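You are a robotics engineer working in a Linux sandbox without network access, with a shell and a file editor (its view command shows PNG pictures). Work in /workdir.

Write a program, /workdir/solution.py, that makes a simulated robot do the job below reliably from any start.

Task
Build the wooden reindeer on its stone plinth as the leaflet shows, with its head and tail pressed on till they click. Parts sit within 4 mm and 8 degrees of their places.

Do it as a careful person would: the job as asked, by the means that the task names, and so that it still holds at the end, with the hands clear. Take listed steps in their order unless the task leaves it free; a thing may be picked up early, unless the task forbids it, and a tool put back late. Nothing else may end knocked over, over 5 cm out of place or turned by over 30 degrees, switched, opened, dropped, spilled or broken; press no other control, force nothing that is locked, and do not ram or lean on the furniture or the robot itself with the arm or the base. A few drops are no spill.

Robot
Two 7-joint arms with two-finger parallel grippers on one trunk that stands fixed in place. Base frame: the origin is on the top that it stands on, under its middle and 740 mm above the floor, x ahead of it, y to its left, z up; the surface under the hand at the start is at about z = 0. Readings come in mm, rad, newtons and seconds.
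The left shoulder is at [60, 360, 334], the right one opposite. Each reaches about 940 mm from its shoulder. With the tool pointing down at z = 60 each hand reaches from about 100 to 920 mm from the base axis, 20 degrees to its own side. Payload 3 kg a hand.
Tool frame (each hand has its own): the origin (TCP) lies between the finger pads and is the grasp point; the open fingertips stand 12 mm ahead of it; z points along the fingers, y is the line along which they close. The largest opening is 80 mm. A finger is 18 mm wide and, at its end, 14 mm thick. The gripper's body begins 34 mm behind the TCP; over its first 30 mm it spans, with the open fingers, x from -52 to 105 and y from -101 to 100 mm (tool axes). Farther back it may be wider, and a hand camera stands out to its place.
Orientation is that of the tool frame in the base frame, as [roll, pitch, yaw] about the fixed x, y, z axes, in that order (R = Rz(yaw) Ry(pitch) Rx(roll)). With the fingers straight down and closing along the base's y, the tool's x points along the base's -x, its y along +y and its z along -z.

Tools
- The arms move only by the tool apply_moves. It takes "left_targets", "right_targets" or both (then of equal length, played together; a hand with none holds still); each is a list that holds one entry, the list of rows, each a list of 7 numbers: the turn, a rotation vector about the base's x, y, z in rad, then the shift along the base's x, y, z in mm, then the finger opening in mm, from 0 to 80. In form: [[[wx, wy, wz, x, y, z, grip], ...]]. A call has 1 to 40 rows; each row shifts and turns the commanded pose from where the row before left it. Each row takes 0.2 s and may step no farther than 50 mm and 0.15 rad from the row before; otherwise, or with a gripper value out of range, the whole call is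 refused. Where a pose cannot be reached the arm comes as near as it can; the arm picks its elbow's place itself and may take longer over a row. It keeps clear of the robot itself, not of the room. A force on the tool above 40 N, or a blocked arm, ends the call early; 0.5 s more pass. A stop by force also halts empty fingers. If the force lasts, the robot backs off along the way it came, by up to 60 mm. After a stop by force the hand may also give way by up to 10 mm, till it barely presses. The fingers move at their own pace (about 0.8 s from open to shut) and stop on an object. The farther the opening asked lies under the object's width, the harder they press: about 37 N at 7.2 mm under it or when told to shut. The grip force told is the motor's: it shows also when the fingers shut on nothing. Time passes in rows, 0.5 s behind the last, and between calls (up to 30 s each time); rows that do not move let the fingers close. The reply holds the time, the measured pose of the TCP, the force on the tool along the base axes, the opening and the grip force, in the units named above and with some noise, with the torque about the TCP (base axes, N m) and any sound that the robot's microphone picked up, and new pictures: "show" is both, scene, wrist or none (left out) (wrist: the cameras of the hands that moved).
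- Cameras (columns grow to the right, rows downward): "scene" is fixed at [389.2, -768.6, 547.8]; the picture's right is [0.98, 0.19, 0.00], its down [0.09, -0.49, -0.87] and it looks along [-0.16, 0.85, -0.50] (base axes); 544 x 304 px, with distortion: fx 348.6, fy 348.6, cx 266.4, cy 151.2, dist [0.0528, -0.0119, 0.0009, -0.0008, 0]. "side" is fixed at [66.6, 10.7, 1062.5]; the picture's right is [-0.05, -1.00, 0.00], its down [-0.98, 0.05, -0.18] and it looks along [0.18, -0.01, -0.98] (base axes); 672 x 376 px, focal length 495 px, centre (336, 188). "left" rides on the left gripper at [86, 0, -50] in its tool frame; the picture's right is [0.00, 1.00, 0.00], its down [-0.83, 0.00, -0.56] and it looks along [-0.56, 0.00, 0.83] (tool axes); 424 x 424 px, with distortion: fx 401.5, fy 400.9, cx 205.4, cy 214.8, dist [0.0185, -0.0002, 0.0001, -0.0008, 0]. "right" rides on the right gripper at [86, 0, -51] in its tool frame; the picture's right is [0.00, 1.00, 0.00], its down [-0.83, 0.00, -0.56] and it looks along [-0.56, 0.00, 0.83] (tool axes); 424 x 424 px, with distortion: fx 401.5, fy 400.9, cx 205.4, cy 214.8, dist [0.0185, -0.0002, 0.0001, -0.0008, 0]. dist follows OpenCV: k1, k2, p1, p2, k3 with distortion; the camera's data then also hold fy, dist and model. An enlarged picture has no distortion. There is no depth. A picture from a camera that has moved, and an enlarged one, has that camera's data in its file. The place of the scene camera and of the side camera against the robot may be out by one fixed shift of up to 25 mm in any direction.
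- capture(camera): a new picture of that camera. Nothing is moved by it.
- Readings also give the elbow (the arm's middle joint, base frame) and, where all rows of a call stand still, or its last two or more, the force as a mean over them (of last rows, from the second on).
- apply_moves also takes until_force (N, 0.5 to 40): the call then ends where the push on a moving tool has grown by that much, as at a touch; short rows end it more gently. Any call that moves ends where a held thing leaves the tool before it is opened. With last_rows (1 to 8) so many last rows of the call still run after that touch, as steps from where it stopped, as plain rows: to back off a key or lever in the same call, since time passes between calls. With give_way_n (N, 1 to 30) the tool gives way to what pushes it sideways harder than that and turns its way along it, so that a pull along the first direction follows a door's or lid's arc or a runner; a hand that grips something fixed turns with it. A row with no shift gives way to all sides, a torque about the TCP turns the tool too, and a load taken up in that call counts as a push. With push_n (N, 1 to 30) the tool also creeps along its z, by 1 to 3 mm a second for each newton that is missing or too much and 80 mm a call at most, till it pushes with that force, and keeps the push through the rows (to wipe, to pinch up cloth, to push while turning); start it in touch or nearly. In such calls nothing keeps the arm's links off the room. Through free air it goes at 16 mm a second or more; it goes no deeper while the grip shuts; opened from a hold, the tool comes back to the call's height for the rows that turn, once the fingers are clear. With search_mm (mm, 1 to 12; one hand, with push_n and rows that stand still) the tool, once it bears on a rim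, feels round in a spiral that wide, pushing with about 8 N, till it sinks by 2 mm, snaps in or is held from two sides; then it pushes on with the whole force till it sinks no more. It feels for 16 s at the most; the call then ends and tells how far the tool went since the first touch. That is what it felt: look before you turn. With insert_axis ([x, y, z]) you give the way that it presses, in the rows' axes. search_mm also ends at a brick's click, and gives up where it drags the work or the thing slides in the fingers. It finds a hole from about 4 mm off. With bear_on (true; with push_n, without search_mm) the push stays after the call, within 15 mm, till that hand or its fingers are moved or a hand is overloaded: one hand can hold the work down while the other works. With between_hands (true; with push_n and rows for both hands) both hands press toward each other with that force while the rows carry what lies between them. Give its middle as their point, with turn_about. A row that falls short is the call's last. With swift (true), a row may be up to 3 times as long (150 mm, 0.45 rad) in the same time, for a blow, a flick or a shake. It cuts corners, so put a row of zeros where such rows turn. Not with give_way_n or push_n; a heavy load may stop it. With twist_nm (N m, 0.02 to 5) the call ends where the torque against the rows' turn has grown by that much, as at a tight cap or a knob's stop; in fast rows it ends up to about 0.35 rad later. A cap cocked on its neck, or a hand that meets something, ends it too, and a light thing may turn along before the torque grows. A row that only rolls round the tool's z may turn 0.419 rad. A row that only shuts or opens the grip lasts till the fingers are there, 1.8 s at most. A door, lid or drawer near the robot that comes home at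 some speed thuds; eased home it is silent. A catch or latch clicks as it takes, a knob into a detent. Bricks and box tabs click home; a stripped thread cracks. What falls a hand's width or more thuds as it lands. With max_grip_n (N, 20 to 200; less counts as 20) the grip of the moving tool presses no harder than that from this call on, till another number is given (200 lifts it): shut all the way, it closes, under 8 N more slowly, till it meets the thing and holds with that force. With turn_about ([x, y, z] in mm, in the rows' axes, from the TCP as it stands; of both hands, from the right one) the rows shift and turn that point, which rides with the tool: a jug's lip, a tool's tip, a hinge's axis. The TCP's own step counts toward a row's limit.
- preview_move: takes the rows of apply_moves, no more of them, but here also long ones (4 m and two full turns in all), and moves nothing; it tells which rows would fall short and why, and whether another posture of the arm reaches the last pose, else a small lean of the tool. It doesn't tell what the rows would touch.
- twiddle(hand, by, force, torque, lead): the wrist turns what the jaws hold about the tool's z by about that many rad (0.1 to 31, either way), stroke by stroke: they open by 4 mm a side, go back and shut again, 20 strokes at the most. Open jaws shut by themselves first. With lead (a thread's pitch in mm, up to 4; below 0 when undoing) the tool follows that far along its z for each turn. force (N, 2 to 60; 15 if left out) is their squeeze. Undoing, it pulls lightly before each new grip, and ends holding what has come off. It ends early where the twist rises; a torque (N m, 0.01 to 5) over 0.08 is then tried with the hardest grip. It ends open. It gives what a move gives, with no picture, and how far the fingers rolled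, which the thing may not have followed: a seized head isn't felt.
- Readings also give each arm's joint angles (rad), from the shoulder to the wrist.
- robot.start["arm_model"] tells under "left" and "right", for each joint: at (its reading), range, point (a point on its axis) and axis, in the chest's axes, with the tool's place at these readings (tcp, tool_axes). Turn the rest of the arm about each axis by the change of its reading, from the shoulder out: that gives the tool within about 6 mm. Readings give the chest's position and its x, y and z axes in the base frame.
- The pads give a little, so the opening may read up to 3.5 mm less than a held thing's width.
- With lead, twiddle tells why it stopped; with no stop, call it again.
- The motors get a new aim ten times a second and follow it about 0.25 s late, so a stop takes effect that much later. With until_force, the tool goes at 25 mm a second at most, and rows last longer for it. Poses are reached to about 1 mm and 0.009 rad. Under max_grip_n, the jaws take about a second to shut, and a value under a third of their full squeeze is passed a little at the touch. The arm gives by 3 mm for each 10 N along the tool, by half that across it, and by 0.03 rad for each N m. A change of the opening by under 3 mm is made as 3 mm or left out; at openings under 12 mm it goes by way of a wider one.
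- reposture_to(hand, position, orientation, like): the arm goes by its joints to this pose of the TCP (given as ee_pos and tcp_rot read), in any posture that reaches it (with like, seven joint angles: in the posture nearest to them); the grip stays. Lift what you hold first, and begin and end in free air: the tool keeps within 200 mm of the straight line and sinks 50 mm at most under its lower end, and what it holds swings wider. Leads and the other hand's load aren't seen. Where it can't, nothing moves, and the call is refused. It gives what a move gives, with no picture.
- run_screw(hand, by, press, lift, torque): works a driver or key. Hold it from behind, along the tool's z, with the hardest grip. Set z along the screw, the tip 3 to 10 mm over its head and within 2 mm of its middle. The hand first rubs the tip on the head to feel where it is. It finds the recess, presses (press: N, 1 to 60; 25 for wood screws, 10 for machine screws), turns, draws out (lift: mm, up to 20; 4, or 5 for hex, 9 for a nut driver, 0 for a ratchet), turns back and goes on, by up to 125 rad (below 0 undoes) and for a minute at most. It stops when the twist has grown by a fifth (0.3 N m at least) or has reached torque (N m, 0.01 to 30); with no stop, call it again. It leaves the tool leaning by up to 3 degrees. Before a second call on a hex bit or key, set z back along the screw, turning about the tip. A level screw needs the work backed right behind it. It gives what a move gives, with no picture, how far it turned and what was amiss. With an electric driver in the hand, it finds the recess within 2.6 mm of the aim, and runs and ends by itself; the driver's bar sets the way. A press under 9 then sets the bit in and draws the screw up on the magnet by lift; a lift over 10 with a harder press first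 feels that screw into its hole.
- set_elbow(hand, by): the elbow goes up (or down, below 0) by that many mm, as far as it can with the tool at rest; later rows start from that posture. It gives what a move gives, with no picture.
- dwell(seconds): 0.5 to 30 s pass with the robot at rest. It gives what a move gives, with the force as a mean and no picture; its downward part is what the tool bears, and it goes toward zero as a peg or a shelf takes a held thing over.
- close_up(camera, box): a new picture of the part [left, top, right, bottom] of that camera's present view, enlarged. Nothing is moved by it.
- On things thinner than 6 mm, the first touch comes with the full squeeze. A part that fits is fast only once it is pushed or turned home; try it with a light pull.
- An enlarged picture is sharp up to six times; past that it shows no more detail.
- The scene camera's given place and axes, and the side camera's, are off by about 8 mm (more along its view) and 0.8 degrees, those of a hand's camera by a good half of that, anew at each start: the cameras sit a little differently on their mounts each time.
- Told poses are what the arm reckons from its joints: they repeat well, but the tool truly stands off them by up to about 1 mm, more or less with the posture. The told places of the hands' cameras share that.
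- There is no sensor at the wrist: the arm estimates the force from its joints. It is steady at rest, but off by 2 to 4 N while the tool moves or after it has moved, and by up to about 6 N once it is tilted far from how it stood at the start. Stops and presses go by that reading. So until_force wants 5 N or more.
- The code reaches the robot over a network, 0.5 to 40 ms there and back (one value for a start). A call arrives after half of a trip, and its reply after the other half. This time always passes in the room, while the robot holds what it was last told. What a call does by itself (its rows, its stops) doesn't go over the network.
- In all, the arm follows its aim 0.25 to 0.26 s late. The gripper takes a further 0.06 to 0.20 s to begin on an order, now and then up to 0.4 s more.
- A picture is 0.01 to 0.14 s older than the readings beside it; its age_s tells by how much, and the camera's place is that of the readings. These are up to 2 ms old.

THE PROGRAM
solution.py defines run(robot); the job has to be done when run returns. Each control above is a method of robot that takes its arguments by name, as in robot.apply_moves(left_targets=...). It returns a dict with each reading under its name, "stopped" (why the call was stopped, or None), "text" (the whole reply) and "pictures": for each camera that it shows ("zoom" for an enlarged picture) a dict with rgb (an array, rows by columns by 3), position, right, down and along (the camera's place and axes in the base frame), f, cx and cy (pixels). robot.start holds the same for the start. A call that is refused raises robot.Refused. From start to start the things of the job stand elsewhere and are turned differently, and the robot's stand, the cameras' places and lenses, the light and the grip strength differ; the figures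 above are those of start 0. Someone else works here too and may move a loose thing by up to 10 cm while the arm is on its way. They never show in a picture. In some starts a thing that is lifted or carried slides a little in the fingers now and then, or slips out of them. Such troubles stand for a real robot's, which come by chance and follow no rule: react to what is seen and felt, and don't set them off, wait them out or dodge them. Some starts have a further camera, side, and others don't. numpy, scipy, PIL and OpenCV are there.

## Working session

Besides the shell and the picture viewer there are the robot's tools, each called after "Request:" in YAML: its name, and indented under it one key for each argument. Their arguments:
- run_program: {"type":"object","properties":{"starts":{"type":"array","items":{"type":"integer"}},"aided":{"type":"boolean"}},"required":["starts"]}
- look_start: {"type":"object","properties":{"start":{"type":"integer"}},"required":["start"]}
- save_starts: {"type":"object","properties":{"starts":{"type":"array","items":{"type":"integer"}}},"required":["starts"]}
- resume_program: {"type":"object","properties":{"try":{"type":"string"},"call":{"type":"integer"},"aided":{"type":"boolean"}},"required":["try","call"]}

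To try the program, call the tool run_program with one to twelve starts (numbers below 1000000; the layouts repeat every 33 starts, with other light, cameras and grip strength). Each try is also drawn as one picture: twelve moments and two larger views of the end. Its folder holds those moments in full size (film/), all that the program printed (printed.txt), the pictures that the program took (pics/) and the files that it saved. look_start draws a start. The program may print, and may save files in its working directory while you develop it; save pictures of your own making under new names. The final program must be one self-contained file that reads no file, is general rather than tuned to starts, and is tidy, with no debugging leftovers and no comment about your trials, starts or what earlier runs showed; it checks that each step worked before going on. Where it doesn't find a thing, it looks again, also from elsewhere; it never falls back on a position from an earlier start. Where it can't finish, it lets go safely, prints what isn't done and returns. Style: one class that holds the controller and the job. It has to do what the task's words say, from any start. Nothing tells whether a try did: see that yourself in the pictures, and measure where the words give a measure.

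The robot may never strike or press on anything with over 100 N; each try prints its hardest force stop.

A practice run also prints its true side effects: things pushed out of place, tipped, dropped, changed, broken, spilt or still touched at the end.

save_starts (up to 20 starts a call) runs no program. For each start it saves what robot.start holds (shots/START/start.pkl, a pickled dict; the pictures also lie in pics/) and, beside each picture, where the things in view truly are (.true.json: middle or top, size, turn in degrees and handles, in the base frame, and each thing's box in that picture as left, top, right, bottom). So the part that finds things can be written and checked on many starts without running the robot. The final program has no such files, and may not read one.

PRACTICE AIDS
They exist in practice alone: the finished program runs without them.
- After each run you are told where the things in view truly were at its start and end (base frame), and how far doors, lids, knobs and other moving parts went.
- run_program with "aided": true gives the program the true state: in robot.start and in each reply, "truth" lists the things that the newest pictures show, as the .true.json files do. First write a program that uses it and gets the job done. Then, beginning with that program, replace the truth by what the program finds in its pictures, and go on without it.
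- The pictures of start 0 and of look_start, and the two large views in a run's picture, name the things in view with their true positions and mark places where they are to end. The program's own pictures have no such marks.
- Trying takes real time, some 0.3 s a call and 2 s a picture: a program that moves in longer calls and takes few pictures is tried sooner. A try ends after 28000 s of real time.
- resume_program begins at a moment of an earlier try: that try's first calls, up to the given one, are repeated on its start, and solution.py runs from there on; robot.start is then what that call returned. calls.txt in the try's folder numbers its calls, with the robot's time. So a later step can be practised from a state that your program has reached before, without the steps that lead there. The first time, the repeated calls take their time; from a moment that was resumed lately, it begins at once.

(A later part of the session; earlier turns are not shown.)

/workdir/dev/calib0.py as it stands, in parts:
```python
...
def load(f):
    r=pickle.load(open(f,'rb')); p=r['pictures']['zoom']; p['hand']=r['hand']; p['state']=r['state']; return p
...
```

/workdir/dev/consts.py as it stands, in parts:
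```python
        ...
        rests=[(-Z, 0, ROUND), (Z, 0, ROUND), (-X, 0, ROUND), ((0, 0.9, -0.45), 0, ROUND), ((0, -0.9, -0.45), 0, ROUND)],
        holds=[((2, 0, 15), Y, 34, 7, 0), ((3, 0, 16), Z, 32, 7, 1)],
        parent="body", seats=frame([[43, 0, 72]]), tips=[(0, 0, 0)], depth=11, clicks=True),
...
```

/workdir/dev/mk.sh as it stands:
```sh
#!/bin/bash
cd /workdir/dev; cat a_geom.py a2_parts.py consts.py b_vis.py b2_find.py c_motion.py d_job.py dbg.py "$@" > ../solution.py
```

```bash
cd /workdir && export OMP_NUM_THREADS=1 OPENBLAS_NUM_THREADS=1 && python3 - <<'EOF'
import re
s=open('dev/consts.py').read()
s=s.replace("holds=[((2, 0, 15), Y, 34, 7, 0), ((3, 0, 16), Z, 32, 7, 1)],","holds=[((2, 0, 15), Y, 34, 9, 0), ((3, 0, 16), Z, 32, 7, 1), ((16.5, 0, 17.3), X, 69, 4, 1.5)],")
open('dev/consts.py','w').write(s)
EOF
./dev/mk.sh; (python3 dev/plantest.py $(seq 0 2 32) > /tmp/pa.txt 2>&1 &) ; python3 dev/plantest.py $(seq 1 2 31) > /tmp/pb.txt 2>&1; sleep 20; cat /tmp/pa.txt /tmp/pb.txt | sort -n
```

```text
0  le:R0.8(0,0) le:R1.4(15,15) bo:L0.5(15,15) co:L2.0(0,0) he:L2.6(15,15) an:L0.6(3,0) an:L0.7(3,0) ta:L4.5(33,60) 17s
1  le:R0.7(0,0) le:R0.9(0,0) bo:L0.6(15,15) co:NONE he:L2.5(0,0) an:R0.6(15,15) an:L0.8(3,0) ta:L1.2(0,0) 17s
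2  le:NONE le:R0.6(0,0) bo:R0.8(0,0) co:L4.7(35,15) he:L5.2(30,30) an:L0.7(3,0) an:L0.9(3,0) ta:R4.3(48,45) 11s
3  le:R7.0(14,75) le:R0.5(0,0) bo:R0.5(0,0) co:L2.3(0,0) he:L2.9(15,15) an:L0.7(3,0) an:L0.9(3,0) ta:NONE 12s
4  le:NONE le:R0.8(15,15) bo:R1.5(15,15) co:NONE he:L4.0(15,15) an:R0.7(15,15) an:R1.1(30,30) ta:R1.7(30,30) 12s
5  le:NONE le:R1.4(15,15) bo:R1.5(15,15) co:L3.7(11,45) he:L2.3(0,0) an:L0.6(3,0) an:L0.6(3,0) ta:R4.4(33,60) 11s
6  le:R1.3(15,15) le:R3.2(30,30) bo:L0.4(15,15) co:L2.7(15,15) he:L2.2(0,0) an:L0.5(3,0) an:L0.7(3,0) ta:L1.0(0,0) 13s
7  le:R0.7(0,0) le:R1.2(15,15) bo:R0.9(0,0) co:L3.2(15,15) he:L2.8(15,15) an:L0.8(3,0) an:R0.9(30,30) ta:NONE 11s
8  le:L2.6(45,45) le:L3.5(45,45) bo:L1.7(15,15) co:L2.6(15,15) he:L2.1(15,15) an:R0.5(3,0) an:R0.7(15,15) ta:L5.0(18,75) 13s
9  le:R1.0(0,0) le:R1.4(15,15) bo:L0.6(15,15) co:L2.9(15,15) he:L2.1(0,0) an:L0.5(3,0) an:L0.6(3,0) ta:NONE 10s
10  le:L5.5(44,45) le:R1.1(15,15) bo:L0.5(15,15) co:L2.7(15,15) he:L2.7(15,15) an:L0.7(3,0) an:L0.9(3,0) ta:R1.4(30,30) 14s
11  le:NONE le:R1.0(0,0) bo:R1.1(0,0) co:L2.3(0,0) he:L2.3(0,0) an:L0.7(15,15) an:L0.6(3,0) ta:L0.9(0,0) 14s
12  le:NONE le:R0.6(0,0) bo:R0.5(0,0) co:L2.7(15,15) he:L3.0(15,15) an:R0.8(15,15) an:R1.0(15,15) ta:R1.4(15,15) 14s
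13  le:R1.6(15,15) le:R1.8(15,15) bo:L2.1(15,15) co:L6.2(30,60) he:L2.3(0,0) an:L0.7(3,0) an:L0.6(3,0) ta:L1.5(15,15) 13s
14  le:NONE le:R0.8(0,0) bo:L0.6(15,15) co:L2.8(15,15) he:L3.7(0,0) an:L0.7(3,0) an:R1.0(15,15) ta:R1.5(30,30) 13s
15  le:R8.1(29,60) le:R0.6(0,0) bo:R0.8(0,0) co:L2.3(0,0) he:L2.9(15,15) an:L0.8(3,0) an:L1.1(3,0) ta:R1.5(30,30) 15s
16  le:R1.7(30,30) le:R2.0(15,15) bo:L3.8(15,15) co:L3.2(15,15) he:L2.2(15,15) an:L0.6(3,0) an:L0.6(3,0) ta:L5.9(18,75) 11s
17  le:NONE le:R0.5(0,0) bo:L0.4(0,0) co:L2.8(15,15) he:L2.5(0,0) an:L0.6(3,0) an:L0.7(3,0) ta:R7.7(18,75) 11s
18  le:NONE le:R0.7(0,0) bo:R0.7(0,0) co:L2.8(15,15) he:L2.3(0,0) an:L0.5(3,0) an:R0.6(15,15) ta:L1.2(0,0) 10s
19  le:L3.1(45,45) le:L3.4(30,30) bo:L2.9(15,15) co:L2.2(0,0) he:L1.5(30,30) an:L0.4(3,0) an:L0.4(3,0) ta:R1.7(15,15) 14s
20  le:R0.7(0,0) le:R1.1(15,15) bo:R0.5(0,0) co:R4.7(15,15) he:L3.0(15,15) an:L0.9(3,0) an:L1.1(3,0) ta:R1.5(30,30) 16s
21  le:R5.7(14,75) le:R0.6(0,0) bo:R0.7(0,0) co:L2.7(0,0) he:R3.2(45,45) an:L0.9(3,0) an:R1.7(15,15) ta:R1.0(15,15) 15s
22  le:R1.2(15,15) le:R1.5(15,15) bo:L1.2(0,0) co:L2.3(0,0) he:L2.0(30,30) an:L0.5(3,0) an:R0.6(15,15) ta:R1.1(15,15) 14s
23  le:NONE le:R0.6(0,0) bo:R1.4(0,0) co:L2.3(0,0) he:L4.1(0,0) an:R0.9(15,15) an:R0.9(30,30) ta:L2.0(15,15) 16s
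24  le:R4.3(44,45) le:R1.5(15,15) bo:L0.5(15,15) co:L2.2(0,0) he:L2.3(0,0) an:L0.6(3,0) an:L0.8(3,0) ta:R4.3(33,60) 12s
25  le:R0.6(0,0) le:R0.6(0,0) bo:L0.6(15,15) co:L3.0(0,0) he:L3.1(15,15) an:L0.9(3,0) an:R1.0(30,30) ta:L1.9(15,15) 13s
26  le:R0.7(0,0) le:R1.2(15,15) bo:R1.0(0,0) co:L2.9(15,15) he:L2.8(15,15) an:L0.8(3,0) an:L1.1(3,0) ta:R1.3(15,15) 14s
27  le:R1.2(15,15) le:R1.6(15,15) bo:R2.4(15,15) co:L2.8(0,0) he:L2.4(0,0) an:L0.6(3,0) an:L0.7(3,0) ta:R1.5(30,30) 16s
28  le:R0.6(0,0) le:R0.7(0,0) bo:L3.3(0,0) co:L2.7(15,15) he:L2.7(15,15) an:L0.8(3,0) an:L0.7(3,0) ta:L1.1(0,0) 15s
29  le:NONE le:R1.0(15,15) bo:R0.8(0,0) co:L3.2(15,15) he:L3.0(15,15) an:L0.8(3,0) an:L0.8(3,0) ta:L1.2(0,0) 13s
30  le:R1.1(15,15) le:R1.5(15,15) bo:L3.4(15,15) co:L4.4(21,45) he:L2.5(0,0) an:L0.5(3,0) an:L0.8(3,0) ta:R5.5(48,45) 11s
31  le:R8.1(14,75) le:R1.6(15,15) bo:R1.5(15,15) co:R6.8(32,75) he:L2.7(0,0) an:L0.6(3,0) an:L0.6(3,0) ta:L6.8(3,90) 11s
32  le:NONE le:R0.9(0,0) bo:R1.3(0,0) co:L2.2(0,0) he:L2.6(15,15) an:L0.6(3,0) an:L0.7(3,0) ta:R1.8(30,30) 14s
```

Request:
run_program:
  starts: [26]

```text
start 26: the program ran to its end; ended at 709 s after 450 calls; force stops 0; side effects: none; picture: runs/012_start26/film.png
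truly, at the start (base frame, mm): stone plinth middle [323.0, -4.0, 11.0], turned 171.0 degrees; leg pair middle [220.0, 225.0, 53.0], turned -98.0 degrees; leg pair middle [230.0, 294.0, 53.0], turned -98.0 degrees; reindeer body middle [363.0, 311.0, 60.0], turned -5.0 degrees; red collar middle [220.0, -299.0, 24.0], turned 9.0 degrees; antler middle [364.0, -267.0, 44.0], turned -84.0 degrees; antler middle [370.0, -326.0, 44.0], turned -84.0 degrees; reindeer head middle [274.0, -363.0, 34.0], turned -84.0 degrees; white tail middle [359.0, -398.0, 26.0], turned -84.0 degrees; second reindeer parts board middle [359.0, -353.0, 13.0], turned -84.0 degrees; reindeer leaflet middle [620.0, 230.0, 133.0], turned -89.0 degrees
truly, at the end (base frame, mm): stone plinth middle [323.0, -4.0, 11.0], turned 171.0 degrees; leg pair middle [362.0, -11.0, 57.0], turned 171.0 degrees; leg pair middle [283.0, 2.0, 57.0], turned -9.0 degrees; reindeer body middle [323.0, -5.0, 134.0], turned 171.0 degrees; red collar middle [281.0, 2.0, 138.0], turned -44.0 degrees; antler middle [288.0, 29.0, 222.0], turned -9.0 degrees; antler middle [278.0, -26.0, 222.0], turned 171.0 degrees; reindeer head middle [265.0, 5.0, 180.0], turned 171.0 degrees; white tail middle [371.0, -12.0, 140.0], turned -41.0 degrees
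```

```bash
cd /workdir && cat runs/012_start26/trace.txt | cut -c1-260; ls runs/012_start26
```

```text
46 calibrate: True [322.5  -4.1  22.2] yaw 170.7 tilt 0.2 agree [0.84 0.77 0.79 0.79 0.85 0.81 0.79 0.82] mounts [array([-0.28,  0.27,  0.14,  3.54,  5.65, -1.14]), array([-0.47,  0.17,  0.17,  1.65,  1.54,  6.18])] 
46 survey: [322.5  -4.1  22.2] yaw 170.7 tilt 0.2
      tail [ 360. -398.   28.] tilt 1 sc 0.76
      collar [ 221. -299.   25.] tilt 6 sc 0.64
      head [ 275. -362.   33.] tilt 2 sc 0.64
      antler [ 365. -266.   46.] tilt 3 sc 0.62
      antler [ 371. -326.   46.] tilt 3 sc 0.61
      leg [231. 294.  53.] tilt 0 sc 0.60
      body [364. 311.  59.] tilt 0 sc 0.59
      leg [220. 225.  52.] tilt 1 sc 0.55 (25s)
50 inspect: True left leg mid [219.3 225.4  53.4] [219.5 225.3  18.4] yaw 81.5 tilt 0.3 agree [0.62 0.69] 
50 plan: right cost 0.7 w 16 hold [-0.  0. 64.] slant 0 0 goal [362.  -10.6  22.3] yaw 170.7 tilt 0.2 q [ 0.98  0.58  0.33  1.99 -0.31  0.62 -1.48] [ 0.6   0.25  0.23  2.52 -0.16  0.37 -0.44] 
62 pick: True gap 15.9 force [ 0.4  0.3 -0.5] shift [ 1.73 -1.44  0.18] agree [0.78] 
65 check_plinth: True [322.5  -4.1  22.2] yaw 170.7 tilt 0.2 
68 measure: True agree [0.77 0.81] base [0.8] inhand [ 0.4 -0.1  0.4 -1.2  0.6 -0.5] off [-0.   0.2 -0.1 -0.4  2.  36.3] 
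73 measure: True agree [0.77 0.8  0.75] base [0.75] inhand [ 0.3 -0.1  0.2 -1.1  1.   0.2] off [-0.1 -0.1  0.  -0.7  0.2 22.8] 
76 measure: True agree [0.77 0.78] base [0.75] inhand [ 0.1 -0.1  0.2 -1.   1.2  0.5] off [-0.5  0.  -0.   0.2  0.2 15.3] 
77 align: h 1.2 off [ 0.   0.  -0.   0.1 -0.2 15.1] 
78 lower: True [19  7  1] F [-0.5 -0.6 -0.5] gap 15.9 off [-0.2  0.1 -0.1 -0.1  0.2 -0.6] 
85 fit_part: DONE leg mid [361.7 -11.1  56.6] rel [-40.    0.   -0.3] yaw 0.0 tilt 0.8 t=142
 (6s)
90 inspect: True left leg mid [229.5 293.5  53.2] [229.6 293.4  18.2] yaw 81.5 tilt 0.2 agree [0.61 0.71] 
90 plan: right cost 1.2 w 16 hold [ 0.  -0.8 63.9] slant 15 15 goal [282.7   1.4  21.8] yaw 170.9 tilt 0.4 q [ 0.72  0.87  0.65  1.65 -0.32  0.83  1.56] [ 0.86  0.24  0.18  2.48 -0.22  0.68 -0.19] 
102 pick: True gap 15.9 force [-1.3 -0.7 -1.3] shift [-0.03  1.21  0.54] agree [0.77] 
105 check_plinth: True [322.2  -5.   21.9] yaw 170.9 tilt 0.4 
108 measure: True agree [0.82 0.78] base [0.8  0.72] inhand [-0.4 -0.5 -0.2 -1.   1.4  0.2] off [-0.5 -0.2  0.3 -0.1  0.7 35.8] 
114 measure: True agree [0.83 0.78 0.84] base [0.78 0.82] inhand [-0.2 -0.5 -0.  -0.5  1.4  0.4] off [ 0.6 -0.4 -0.   0.2  0.2 23.9] 
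118 measure: True agree [0.82 0.76] base [0.81 0.86] inhand [-0.2 -0.4  0.2 -0.7  1.6  0.3] off [-0.1  0.  -0.2 -0.5  0.4 16. ] 
124 align: h 1.2 off [-0.   0.  -0.2 -0.5 -0.4 15.7] 
125 lower: True [19  7  1] F [-1.5  0.1  2.6] gap 15.9 off [-0.   0.  -0.2  0.6  0.3  0. ] 
131 fit_part: DONE leg mid [283.3   1.5  57.1] rel [39.6 -0.  -0.3] yaw -0.3 tilt 0.4 t=206
 (4s)
136 inspect: True left body mid [362.7 310.9  59.7] [362.7 311.4  18.2] yaw -5.0 tilt 0.6 agree [0.47 0.56] 
136 plan: right cost 0.9 w 42 hold [-3.  0. 26.] slant 1 0 goal [323.2  -5.   92. ] yaw 170.6 tilt 0.0 q [ 0.99  0.97  0.21  1.35 -0.23  0.83 -1.79] [ 0.66  0.12  0.26  2.59 -0.07  0.44  1.14] 
     STOP 152 apply_moves stopped in row 4 (right hand): the held thing left the tool; the commanded pose is now the measured one
152 pick: False gap 19.6 force [-0.3 -0.9  0. ] shift [ 1.6  -1.64  0.82] agree [0.68] 
152 fit_part: body FALSE 
172 search: [322.7  -3.9  21.7] yaw 170.7 tilt 0.3
      tail [ 359. -398.   28.] tilt 1 sc 0.87
      antler [ 371. -326.   44.] tilt 3 sc 0.69
      head [ 274. -363.   32.] tilt 4 sc 0.68
      antler [ 365. -266.   45.] tilt 3 sc 0.64
      collar [ 219. -297.   19.] tilt 7 sc 0.62 (26s)
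172 fit_part: body FALSE (26s)
190 search: [323.1  -4.4  21.8] yaw 170.8 tilt 0.2
      tail [ 359. -398.   25.] tilt 1 sc 0.85
      antler [ 365. -267.   44.] tilt 3 sc 0.69
      head [ 275. -363.   33.] tilt 2 sc 0.69
      antler [ 372. -325.   40.] tilt 3 sc 0.69
      collar [ 220. -299.   23.] tilt 5 sc 0.67
      body [358. 311.  22.] tilt 169 sc 0.52 (20s)
190 fit_part: body FALSE (20s)
194 inspect: True left body mid [360.5 308.5  60.2] [360.6 308.9  18.7] yaw -5.4 tilt 0.5 agree [0.59 0.69] 
194 plan: right cost 0.9 w 42 hold [-3.  0. 26.] slant 0 0 goal [323.5  -4.1  91.4] yaw 170.6 tilt 0.0 q [ 0.92  0.98  0.31  1.36 -0.35  0.84 -1.72] [ 0.27  0.15  0.62  2.58 -0.2   0.44  1.24] 
207 pick: True gap 42.2 force [-1.2 -1.5 -1.6] shift [ 2.11 -1.09  0.38] agree [0.7] 
212 check_plinth: True [323.1  -4.4  21.8] yaw 170.8 tilt 0.2 
215 measure: True agree [0.82 0.77] base [0.77 0.79 0.76] inhand [ 0.1 -0.5  0.4  0.7  0.7  0. ] off [ 0.1 -0.3  0.3  2.4  0.5 35.1] 
220 measure: True agree [0.76 0.77 0.67] base [0.75 0.79 0.82] inhand [ 0.  -0.4  0.5  0.9  0.6  0.6] off [ 0.  -0.2 -0.   0.5  0.4 22.5] 
228 measure: True agree [0.7  0.78] base [0.71 0.78 0.85] inhand [-0.5 -0.2  0.2  1.   0.7  0.6] off [-0.4  0.4  0.5 -0.2  0.4 16.1] 
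231 align: h 1.2 off [ 0.   0.3 -0.  -0.2 -0.2 15.2] 
232 lower: True [19  7  1] F [-0.8 -1.3  1.1] gap 42.2 off [ 0.   0.3 -0.   0.1  0.3  0.4] 
238 fit_part: DONE body mid [322.7  -3.3 133.7] rel [ 0.9  0.2 70.4] yaw -0.5 tilt 0.3 t=387
 (6s)
243 inspect: True right collar mid [ 221.4 -297.6   24.3] [ 221.4 -297.6   24.3] yaw 1.7 tilt 0.9 agree [0.6  0.65] 
243 plan: left cost 2.8 w 36 hold [ -2.9   0.  -10.8] slant 15 15 goal [280.3   3.9 138.2] yaw -174.7 tilt 179.9 q [ 0.88  0.84  0.43  1.82 -0.33  0.37 -0.62] [ 0.56  0.03  0.39  2.56  0.33  0.71 -2.37] (7s)
255 pick: True gap 33.7 force [0.2 2.3 0. ] shift [-0.64 -0.12 -0.54] agree [0.82] 
258 check_plinth: True [325.5  -4.9  21.9] yaw 170.9 tilt 0.4 
261 measure: True agree [0.66 0.67] base [0.  0.  0.  0.8] inhand [-2.1  3.7  0.1 -0.7 -0.7 -0.9] off [-1.6 -4.1  0.2  1.1 -0.9 64.4] 
266 measure: True agree [0.71 0.77 0.57] base [0.6  0.   0.   0.83] inhand [-1.2  0.5  0.5  0.5 -0.8  0.3] off [ 0.7  3.4  0.3  0.1 -0.1 52.7] 
269 measure: True agree [0.77 0.59] base [0.64 0.   0.   0.79] inhand [-1.2  0.7  0.5  0.4 -0.9  0.2] off [ 0.  -0.3  0.1  0.1 -0.1 44.7] 
270 align: h 1.2 off [ 0.   0.2  0.1  0.1 -0.  44.5] 
272 lower: True [48  7  1] F [ 0.3  2.3 -0.3] gap 33.7 off [ 0.   0.2  0.1  0.4 -0.2  0.4] 
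277 fit_part: DONE collar mid [281.6   3.  138.2] rel [43.1  0.4 45.9] yaw 0.4 tilt 0.6 t=453
 (12s)
282 inspect: True right head mid [ 275.  -362.1   34. ] [ 273.3 -345.9   17.6] yaw -84.0 tilt 0.7 agree [0.66 0.65] 
282 plan: left cost 2.8 w 69 hold [16.5  0.8 20.2] slant 15 15 goal [281.8   3.5 164.3] yaw 170.4 tilt 0.2 q [ 0.93  1.16  0.48  1.12 -0.22  1.    1.38] [ 0.91 -0.06  0.18  2.53 -0.19  0.89 -0.51] 
294 pick: True gap 68.1 force [-0.8  1.7  0.5] shift [-1.4  -1.22 -0.17] agree [0.71] 
298 check_plinth: True [324.4  -6.   22.4] yaw 171.2 tilt 0.6 
301 measure: True agree [0.73 0.78] base [0.88 0.66 0.63 0.82 0.73] inhand [ 0.  -0.9  0.2 -0.6  0.4 -0.8] off [-0.1 -0.3 -0.   1.  -1.9 33.9] 
306 measure: True agree [0.77 0.73 0.7 ] base [0.87 0.64 0.62 0.83 0.8 ] inhand [ 0.  -0.8  0.2 -0.4  0.1 -0.3] off [-0.1  0.2  0.1  0.1  0.  19.8] 
311 measure: True agree [0.71 0.71] base [0.88 0.63 0.65 0.82 0.74] inhand [-0.  -0.7  0.5 -0.5  0.2  0.4] off [-0.3 -0.1 -0.6 -0.3  0.1 12.8] 
315 align: h 1.2 off [ 0.3  0.2 -0.1  0.1 -0.2 11.9] 
316 lower: True [16  7  1] F [ 0.4  2.5 -0.8] gap 67.7 off [ 0.3  0.1 -0.2 -0.1 -0.2  6.3] 
     NOTE 317 [('heard', 'snap')]
317 lower: False [18.3 30.   0.7] F [-2.2  5.6 26.9] gap 68.1 off [-0.2 -0.6 -0.1  0.6 -2.5 -0.9] 
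323 fit_part: DONE head mid [264.9   5.1 179.9] rel [43.4  0.2 72.1] yaw 0.1 tilt 0.2 t=524
 (7s)
328 inspect: True right antler mid [ 364.5 -265.5   43.5] [ 345.4 -267.7   17.7] yaw -84.1 tilt 3.0 agree [0.61 0.49] 
328 plan: right cost 0.6 w 6.0 hold [-0.  13.8 49.9] slant 18 15 goal [284.5  10.4 195.8] yaw -9.5 tilt 0.2 q [0.25 0.1  0.04 2.77 0.08 0.58 0.11] [ 0.64 -0.06  0.42  2.33 -0.07  1.11 -0.3 ] 
340 pick: True gap 5.9 force [-0.7 -1.1 -1.1] shift [-0.65  0.    0.23] agree [0.73] 
344 check_plinth: False [323.3  -4.   21.9] yaw 170.7 tilt 0.3 
347 measure: True agree [0.69 0.58] base [0.9  0.57 0.41 0.83 0.66 0.82] inhand [ 4.4  0.2  0.9  0.9 -3.2 13.2] off [-4.7  1.1 -0.7 -0.9 -1.4 21.5] 
353 measure: True agree [0.7  0.66 0.67] base [0.9  0.58 0.55 0.8  0.76 0.79] inhand [ 0.1  0.3  0.6  1.2 -1.  11.7] off [ 4.2 -0.9  0.2  0.5  2.9 22.6] 
356 measure: True agree [0.64 0.63] base [0.9  0.57 0.48 0.82 0.55 0.81] inhand [ 0.2  0.2  0.7  1.3 -1.3 12.2] off [ 0.3 -0.5 -0.1 -0.2  0.1 14.3] 
358 align: h 1.2 off [-0.1  0.  -0.1  0.1 -0.2 13.3] 
359 lower: True [17  7  1] F [-1.  -1.4  2.4] gap 5.9 off [-0.2  0.1 -0.1  0.5  0.5  0.4] 
366 fit_part: DONE antler mid [287.2  29.1 221.1] rel [-2.  -8.8 32.3] yaw -179.9 tilt 3.3 t=584
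 (8s)
370 inspect: True right antler mid [ 370.3 -324.6   43.6] [ 351.2 -326.7   17.9] yaw -84.1 tilt 3.0 agree [0.6  0.47] 
370 plan: left cost 0.9 w 6.0 hold [-0. 13. 50.] slant 3 1 goal [281.1  -7.2 195.3] yaw 170.4 tilt 0.8 q [1.11 0.98 0.04 1.24 0.02 0.93 1.23] [ 0.66 -0.21  0.39  2.54  0.13  0.81 -0.79] 
383 pick: True gap 5.9 force [-0.8  4.3 -1.2] shift [-0.53 -1.28  0.07] agree [0.68] 
387 check_plinth: True [323.   -8.3  22.7] yaw 170.0 tilt 0.1 
390 measure: True agree [0.56 0.62] base [0.58 0.16 0.   0.21 0.54 0.76 0.6 ] inhand [-0.4 -0.1  0.2 -0.3  0.3 -0.9] off [-0.4  0.5 -0.9 -0.9 -5.4 34. ] 
395 measure: True agree [0.57 0.59 0.69] base [0.69 0.17 0.28 0.3  0.79 0.77 0.69] inhand [-0.3 -0.   0.  -0.1  0.3 -0.5] off [ 0.2  0.1  0.2 -0.7  0.2 20.3] 
400 measure: True agree [0.6  0.67] base [0.72 0.3  0.32 0.26 0.53 0.79 0.65] inhand [-0.2 -0.1  0.1 -0.5  0.2  0.2] off [ 0.  -0.2  0.1  0.4 -0.2 14.2] 
402 align: h 1.2 off [ 0.1  0.3 -0.3 -0.1 -0.1 13.1] 
403 lower: True [17  7  1] F [-0.6  2.9  0. ] gap 5.9 off [ 0.1  0.3 -0.3 -0.5 -0.3  0.1] 
409 fit_part: DONE antler mid [278.  -25.  221.6] rel [-1.8  8.8 32.5] yaw -0.2 tilt 3.0 t=644
 (5s)
414 inspect: True right tail mid [ 358.3 -397.4   27.7] [ 358.4 -397.5   19.7] yaw 4.5 tilt 0.5 agree [0.55 0.46] 
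414 plan: right cost 1.3 w 17 hold [ 1.4  0.  16.8] slant 14 14 goal [371.  -12.2 132.6] yaw 35.4 tilt 0.8 q [-0.11  0.18 -0.02  2.83  0.05  0.38  0.02] [0.59 0.18 0.23 2.33 0.02 0.88 0.19] (5s)
424 pick: True gap 15.2 force [-0.9 -1.  -0.9] shift [-0.59  1.14  0.15] agree [0.68] 
427 check_plinth: True [323.6  -4.3  22.6] yaw 170.4 tilt 0.6 
430 measure: True agree [0.66 0.65] base [0.74 0.28 0.   0.81 0.   0.   0.   0.  ] inhand [ 2.2 -0.5 -0.  -0.5 -1.3 -0.2] off [-1.7 -1.   0.2  1.6  0.6 33.7] 
436 measure: True agree [0.64 0.65 0.74] base [0.81 0.65 0.   0.81 0.18 0.69 0.   0.  ] inhand [ 2.8 -0.7  0.  -0.7 -0.9 -0. ] off [-0.3 -0.6  0.1 -0.3 -0.5 20.6] 
440 measure: True agree [0.71 0.65] base [0.8  0.67 0.   0.8  0.   0.63 0.   0.  ] inhand [ 2.8 -1.1  0.  -0.7 -1.   0. ] off [ 0.3  0.1 -0.1 -0.1  0.  13.5] 
441 align: h 1.2 off [-0.2  0.2 -0.1  0.1 -0.  13.4] 
442 lower: True [17  7  1] F [-0.7 -1.7  1.2] gap 15.2 off [-0.2  0.2 -0.1  0.3  0.5  1.4] 
     NOTE 443 [('heard', 'snap')]
443 lower: False [13.4 30.   0.7] F [-0.5 -5.8 24.8] gap 15.5 off [-0.1 -0.4 -0.1  3.4  1.5 -3. ] 
449 fit_part: DONE tail mid [370.3 -11.9 140.3] rel [-48.    0.2  39.9] yaw 1.2 tilt 0.8 t=707
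 (9s)
real 615 cpu 131
calls.txt
d050_inspect_leg.jpg
d068_measure_leg.jpg
d073_measure_leg.jpg
d076_measure_leg.jpg
d085_placed_leg.jpg
d090_inspect_leg.jpg
d108_measure_leg.jpg
d114_measure_leg.jpg
d118_measure_leg.jpg
d131_placed_leg.jpg
d136_inspect_body.jpg
d152_pick_body.jpg
d194_inspect_body.jpg
d215_measure_body.jpg
d220_measure_body.jpg
d228_measure_body.jpg
d238_placed_body.jpg
d243_inspect_collar.jpg
d261_measure_collar.jpg
d266_measure_collar.jpg
d269_measure_collar.jpg
d277_placed_collar.jpg
d282_inspect_head.jpg
d301_measure_head.jpg
d306_measure_head.jpg
d311_measure_head.jpg
d323_placed_head.jpg
d328_inspect_antler.jpg
d347_measure_antler.jpg
d353_measure_antler.jpg
d356_measure_antler.jpg
d366_placed_antler.jpg
d370_inspect_antler.jpg
d390_measure_antler.jpg
d395_measure_antler.jpg
d400_measure_antler.jpg
d409_placed_antler.jpg
d414_inspect_tail.jpg
d430_measure_tail.jpg
d436_measure_tail.jpg
d440_measure_tail.jpg
d449_placed_tail.jpg
film
film.png
log.pkl
pics
printed.txt
solution.py
trace.txt
```

View /workdir/runs/012_start26/film.png

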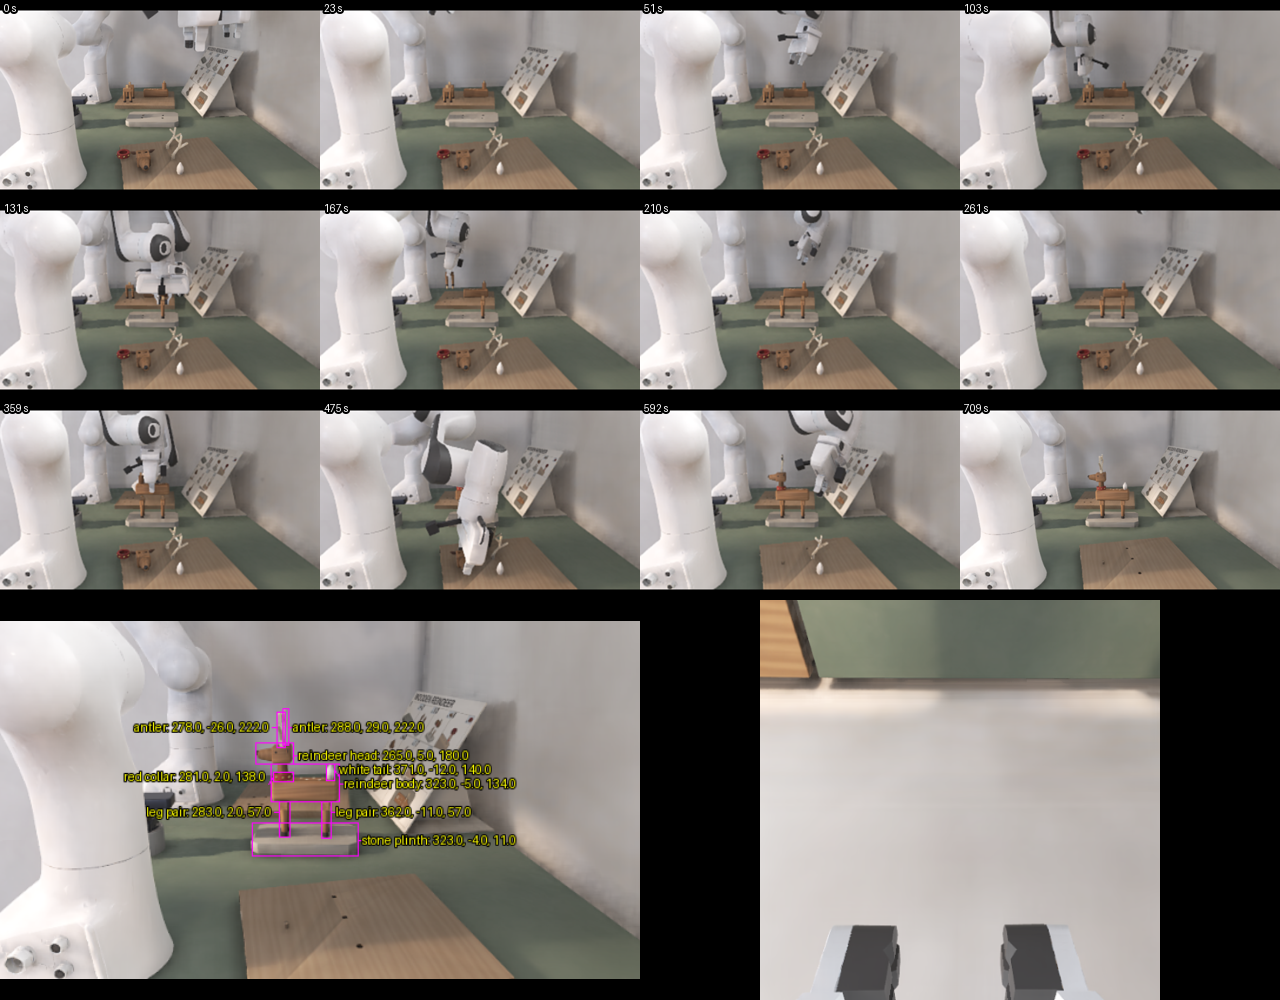

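```bash
cd /workdir && python3 - <<'EOF'
import pickle,numpy as np
L=pickle.load(open('runs/012_start26/log.pkl','rb'))
for i in (150,151,152,315,316,317,318,319,441,442,443,444):
    n,k,r=L[i]
    h='left' if 'left_targets' in k else 'right'
    rows=np.array(k.get(h+'_targets',[[0]*7]))[0]
    print(i,n,h,len(rows),np.round(rows.sum(0)[3:6],1),{a:b for a,b in k.items() if 'targets' not in a},r['time_s'],r[h+'_ee_pos'],r[h+'_contact_force'],r[h+'_finger_gap'],r[h+'_grip_force'],'|',r['stopped'])
print(L[317][2]['text'][:200]); print(L[317][2]['text'][-300:])
EOF
tail -3 runs/012_start26/calls.txt; cat runs/012_start26/printed.txt | head; ls runs/012_start26/film | head -30
```

```text
150 apply_moves right 1 [0. 0. 0.] {} 236.0 [361.4, 309.3, 45.5] [-0.4, -1.8, 1.1] 42.2 38.4 | None
151 apply_moves right 6 [ 0.  0. 16.] {} 237.7 [361.6, 309.2, 61.6] [-0.5, 0.0, -2.0] 42.2 38.0 | None
152 apply_moves right 4 [-0.2  0.2 33.6] {} 239.2 [361.3, 308.9, 95.3] [-0.3, -0.9, 0.0] 19.6 0.1 | stopped in row 4 (right hand): the held thing left the tool; the commanded pose is now the measured one
315 apply_moves left 2 [ 0.3  0.4 -0.2] {} 505.6 [265.5, 4.6, 196.3] [0.6, 2.6, 0.1] 67.7 37.1 | None
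316 apply_moves left 16 [  0.   0. -16.] {'until_force': 7} 508.0 [265.3, 4.6, 190.7] [0.4, 2.5, -0.8] 67.7 37.1 | stopped in row 9 (left hand): the force on the tool changed by as much as was asked; the commanded pose now lies on the row's line, as far along as the tool got
317 apply_moves left 27 [  0.    0.  -18.3] {'until_force': 30} 513.9 [265.7, 2.5, 183.3] [-2.2, 5.6, 26.9] 68.1 37.0 | None
318 apply_moves left 1 [0. 0. 0.] {} 515.8 [265.7, 2.6, 183.5] [-0.1, 2.2, 0.9] 77.0 0.1 | None
319 apply_moves left 8 [ -1.9 -11.6  43.5] {} 517.9 [264.0, -5.9, 216.0] [-0.2, 1.8, 1.8] 77.0 0.0 | None
441 apply_moves right 2 [ 0.1  0.1 -0.3] {} 690.1 [371.3, -13.2, 162.7] [-1.5, -1.4, 0.5] 15.2 38.0 | None
442 apply_moves right 17 [  0.   0. -17.] {'until_force': 7} 694.1 [371.5, -12.7, 150.7] [-0.7, -1.7, 1.2] 15.2 38.1 | stopped in row 17 (right hand): the force on the tool changed by as much as was asked; the commanded pose now lies on the row's line, as far along as the tool got
443 apply_moves right 20 [  0.    0.  -13.4] {'until_force': 30} 698.6 [374.4, -11.8, 146.3] [-0.5, -5.8, 24.8] 15.5 38.5 | None
444 apply_moves right 1 [0. 0. 0.] {} 700.5 [374.1, -11.6, 147.0] [-1.8, -0.9, 2.7] 25.5 0.0 | None
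time_s: 513.9
left_ee_pos: [265.7, 2.5, 183.3]
left_tcp_rot: [3.14, -0.263, 1.405]
left_contact_force: [-2.2, 5.6, 26.9]
left_wrist_torque: [-0.17, 0.09, -0.03]
left_finger_gap: 68.1
left_grip_force: 
p_force: 0.1
right_joint angles: [0.48, 0.529, 0.222, 1.569, 0.342, 1.728, -3.051]
right_elbow: [254.9, -238.2, 566.1]
left joints allow a turn about the tool's z of: [3.142, -2.443]
chest position: [-0.1, 0.1, 334.1]
chest axes: [[1.0, 0.0, 0.0003], [0.0, 1.0, 0.0], [-0.0003, 0.0, 1.0]]
heard: snap
448 705.1 s reposture_to
449 706.7 s reposture_to
450 709.5 s reposture_to
00_0s.png
01_23s.png
02_51s.png
03_103s.png
04_131s.png
05_167s.png
06_210s.png
07_261s.png
08_359s.png
09_475s.png
10_592s.png
11_709s.png
```

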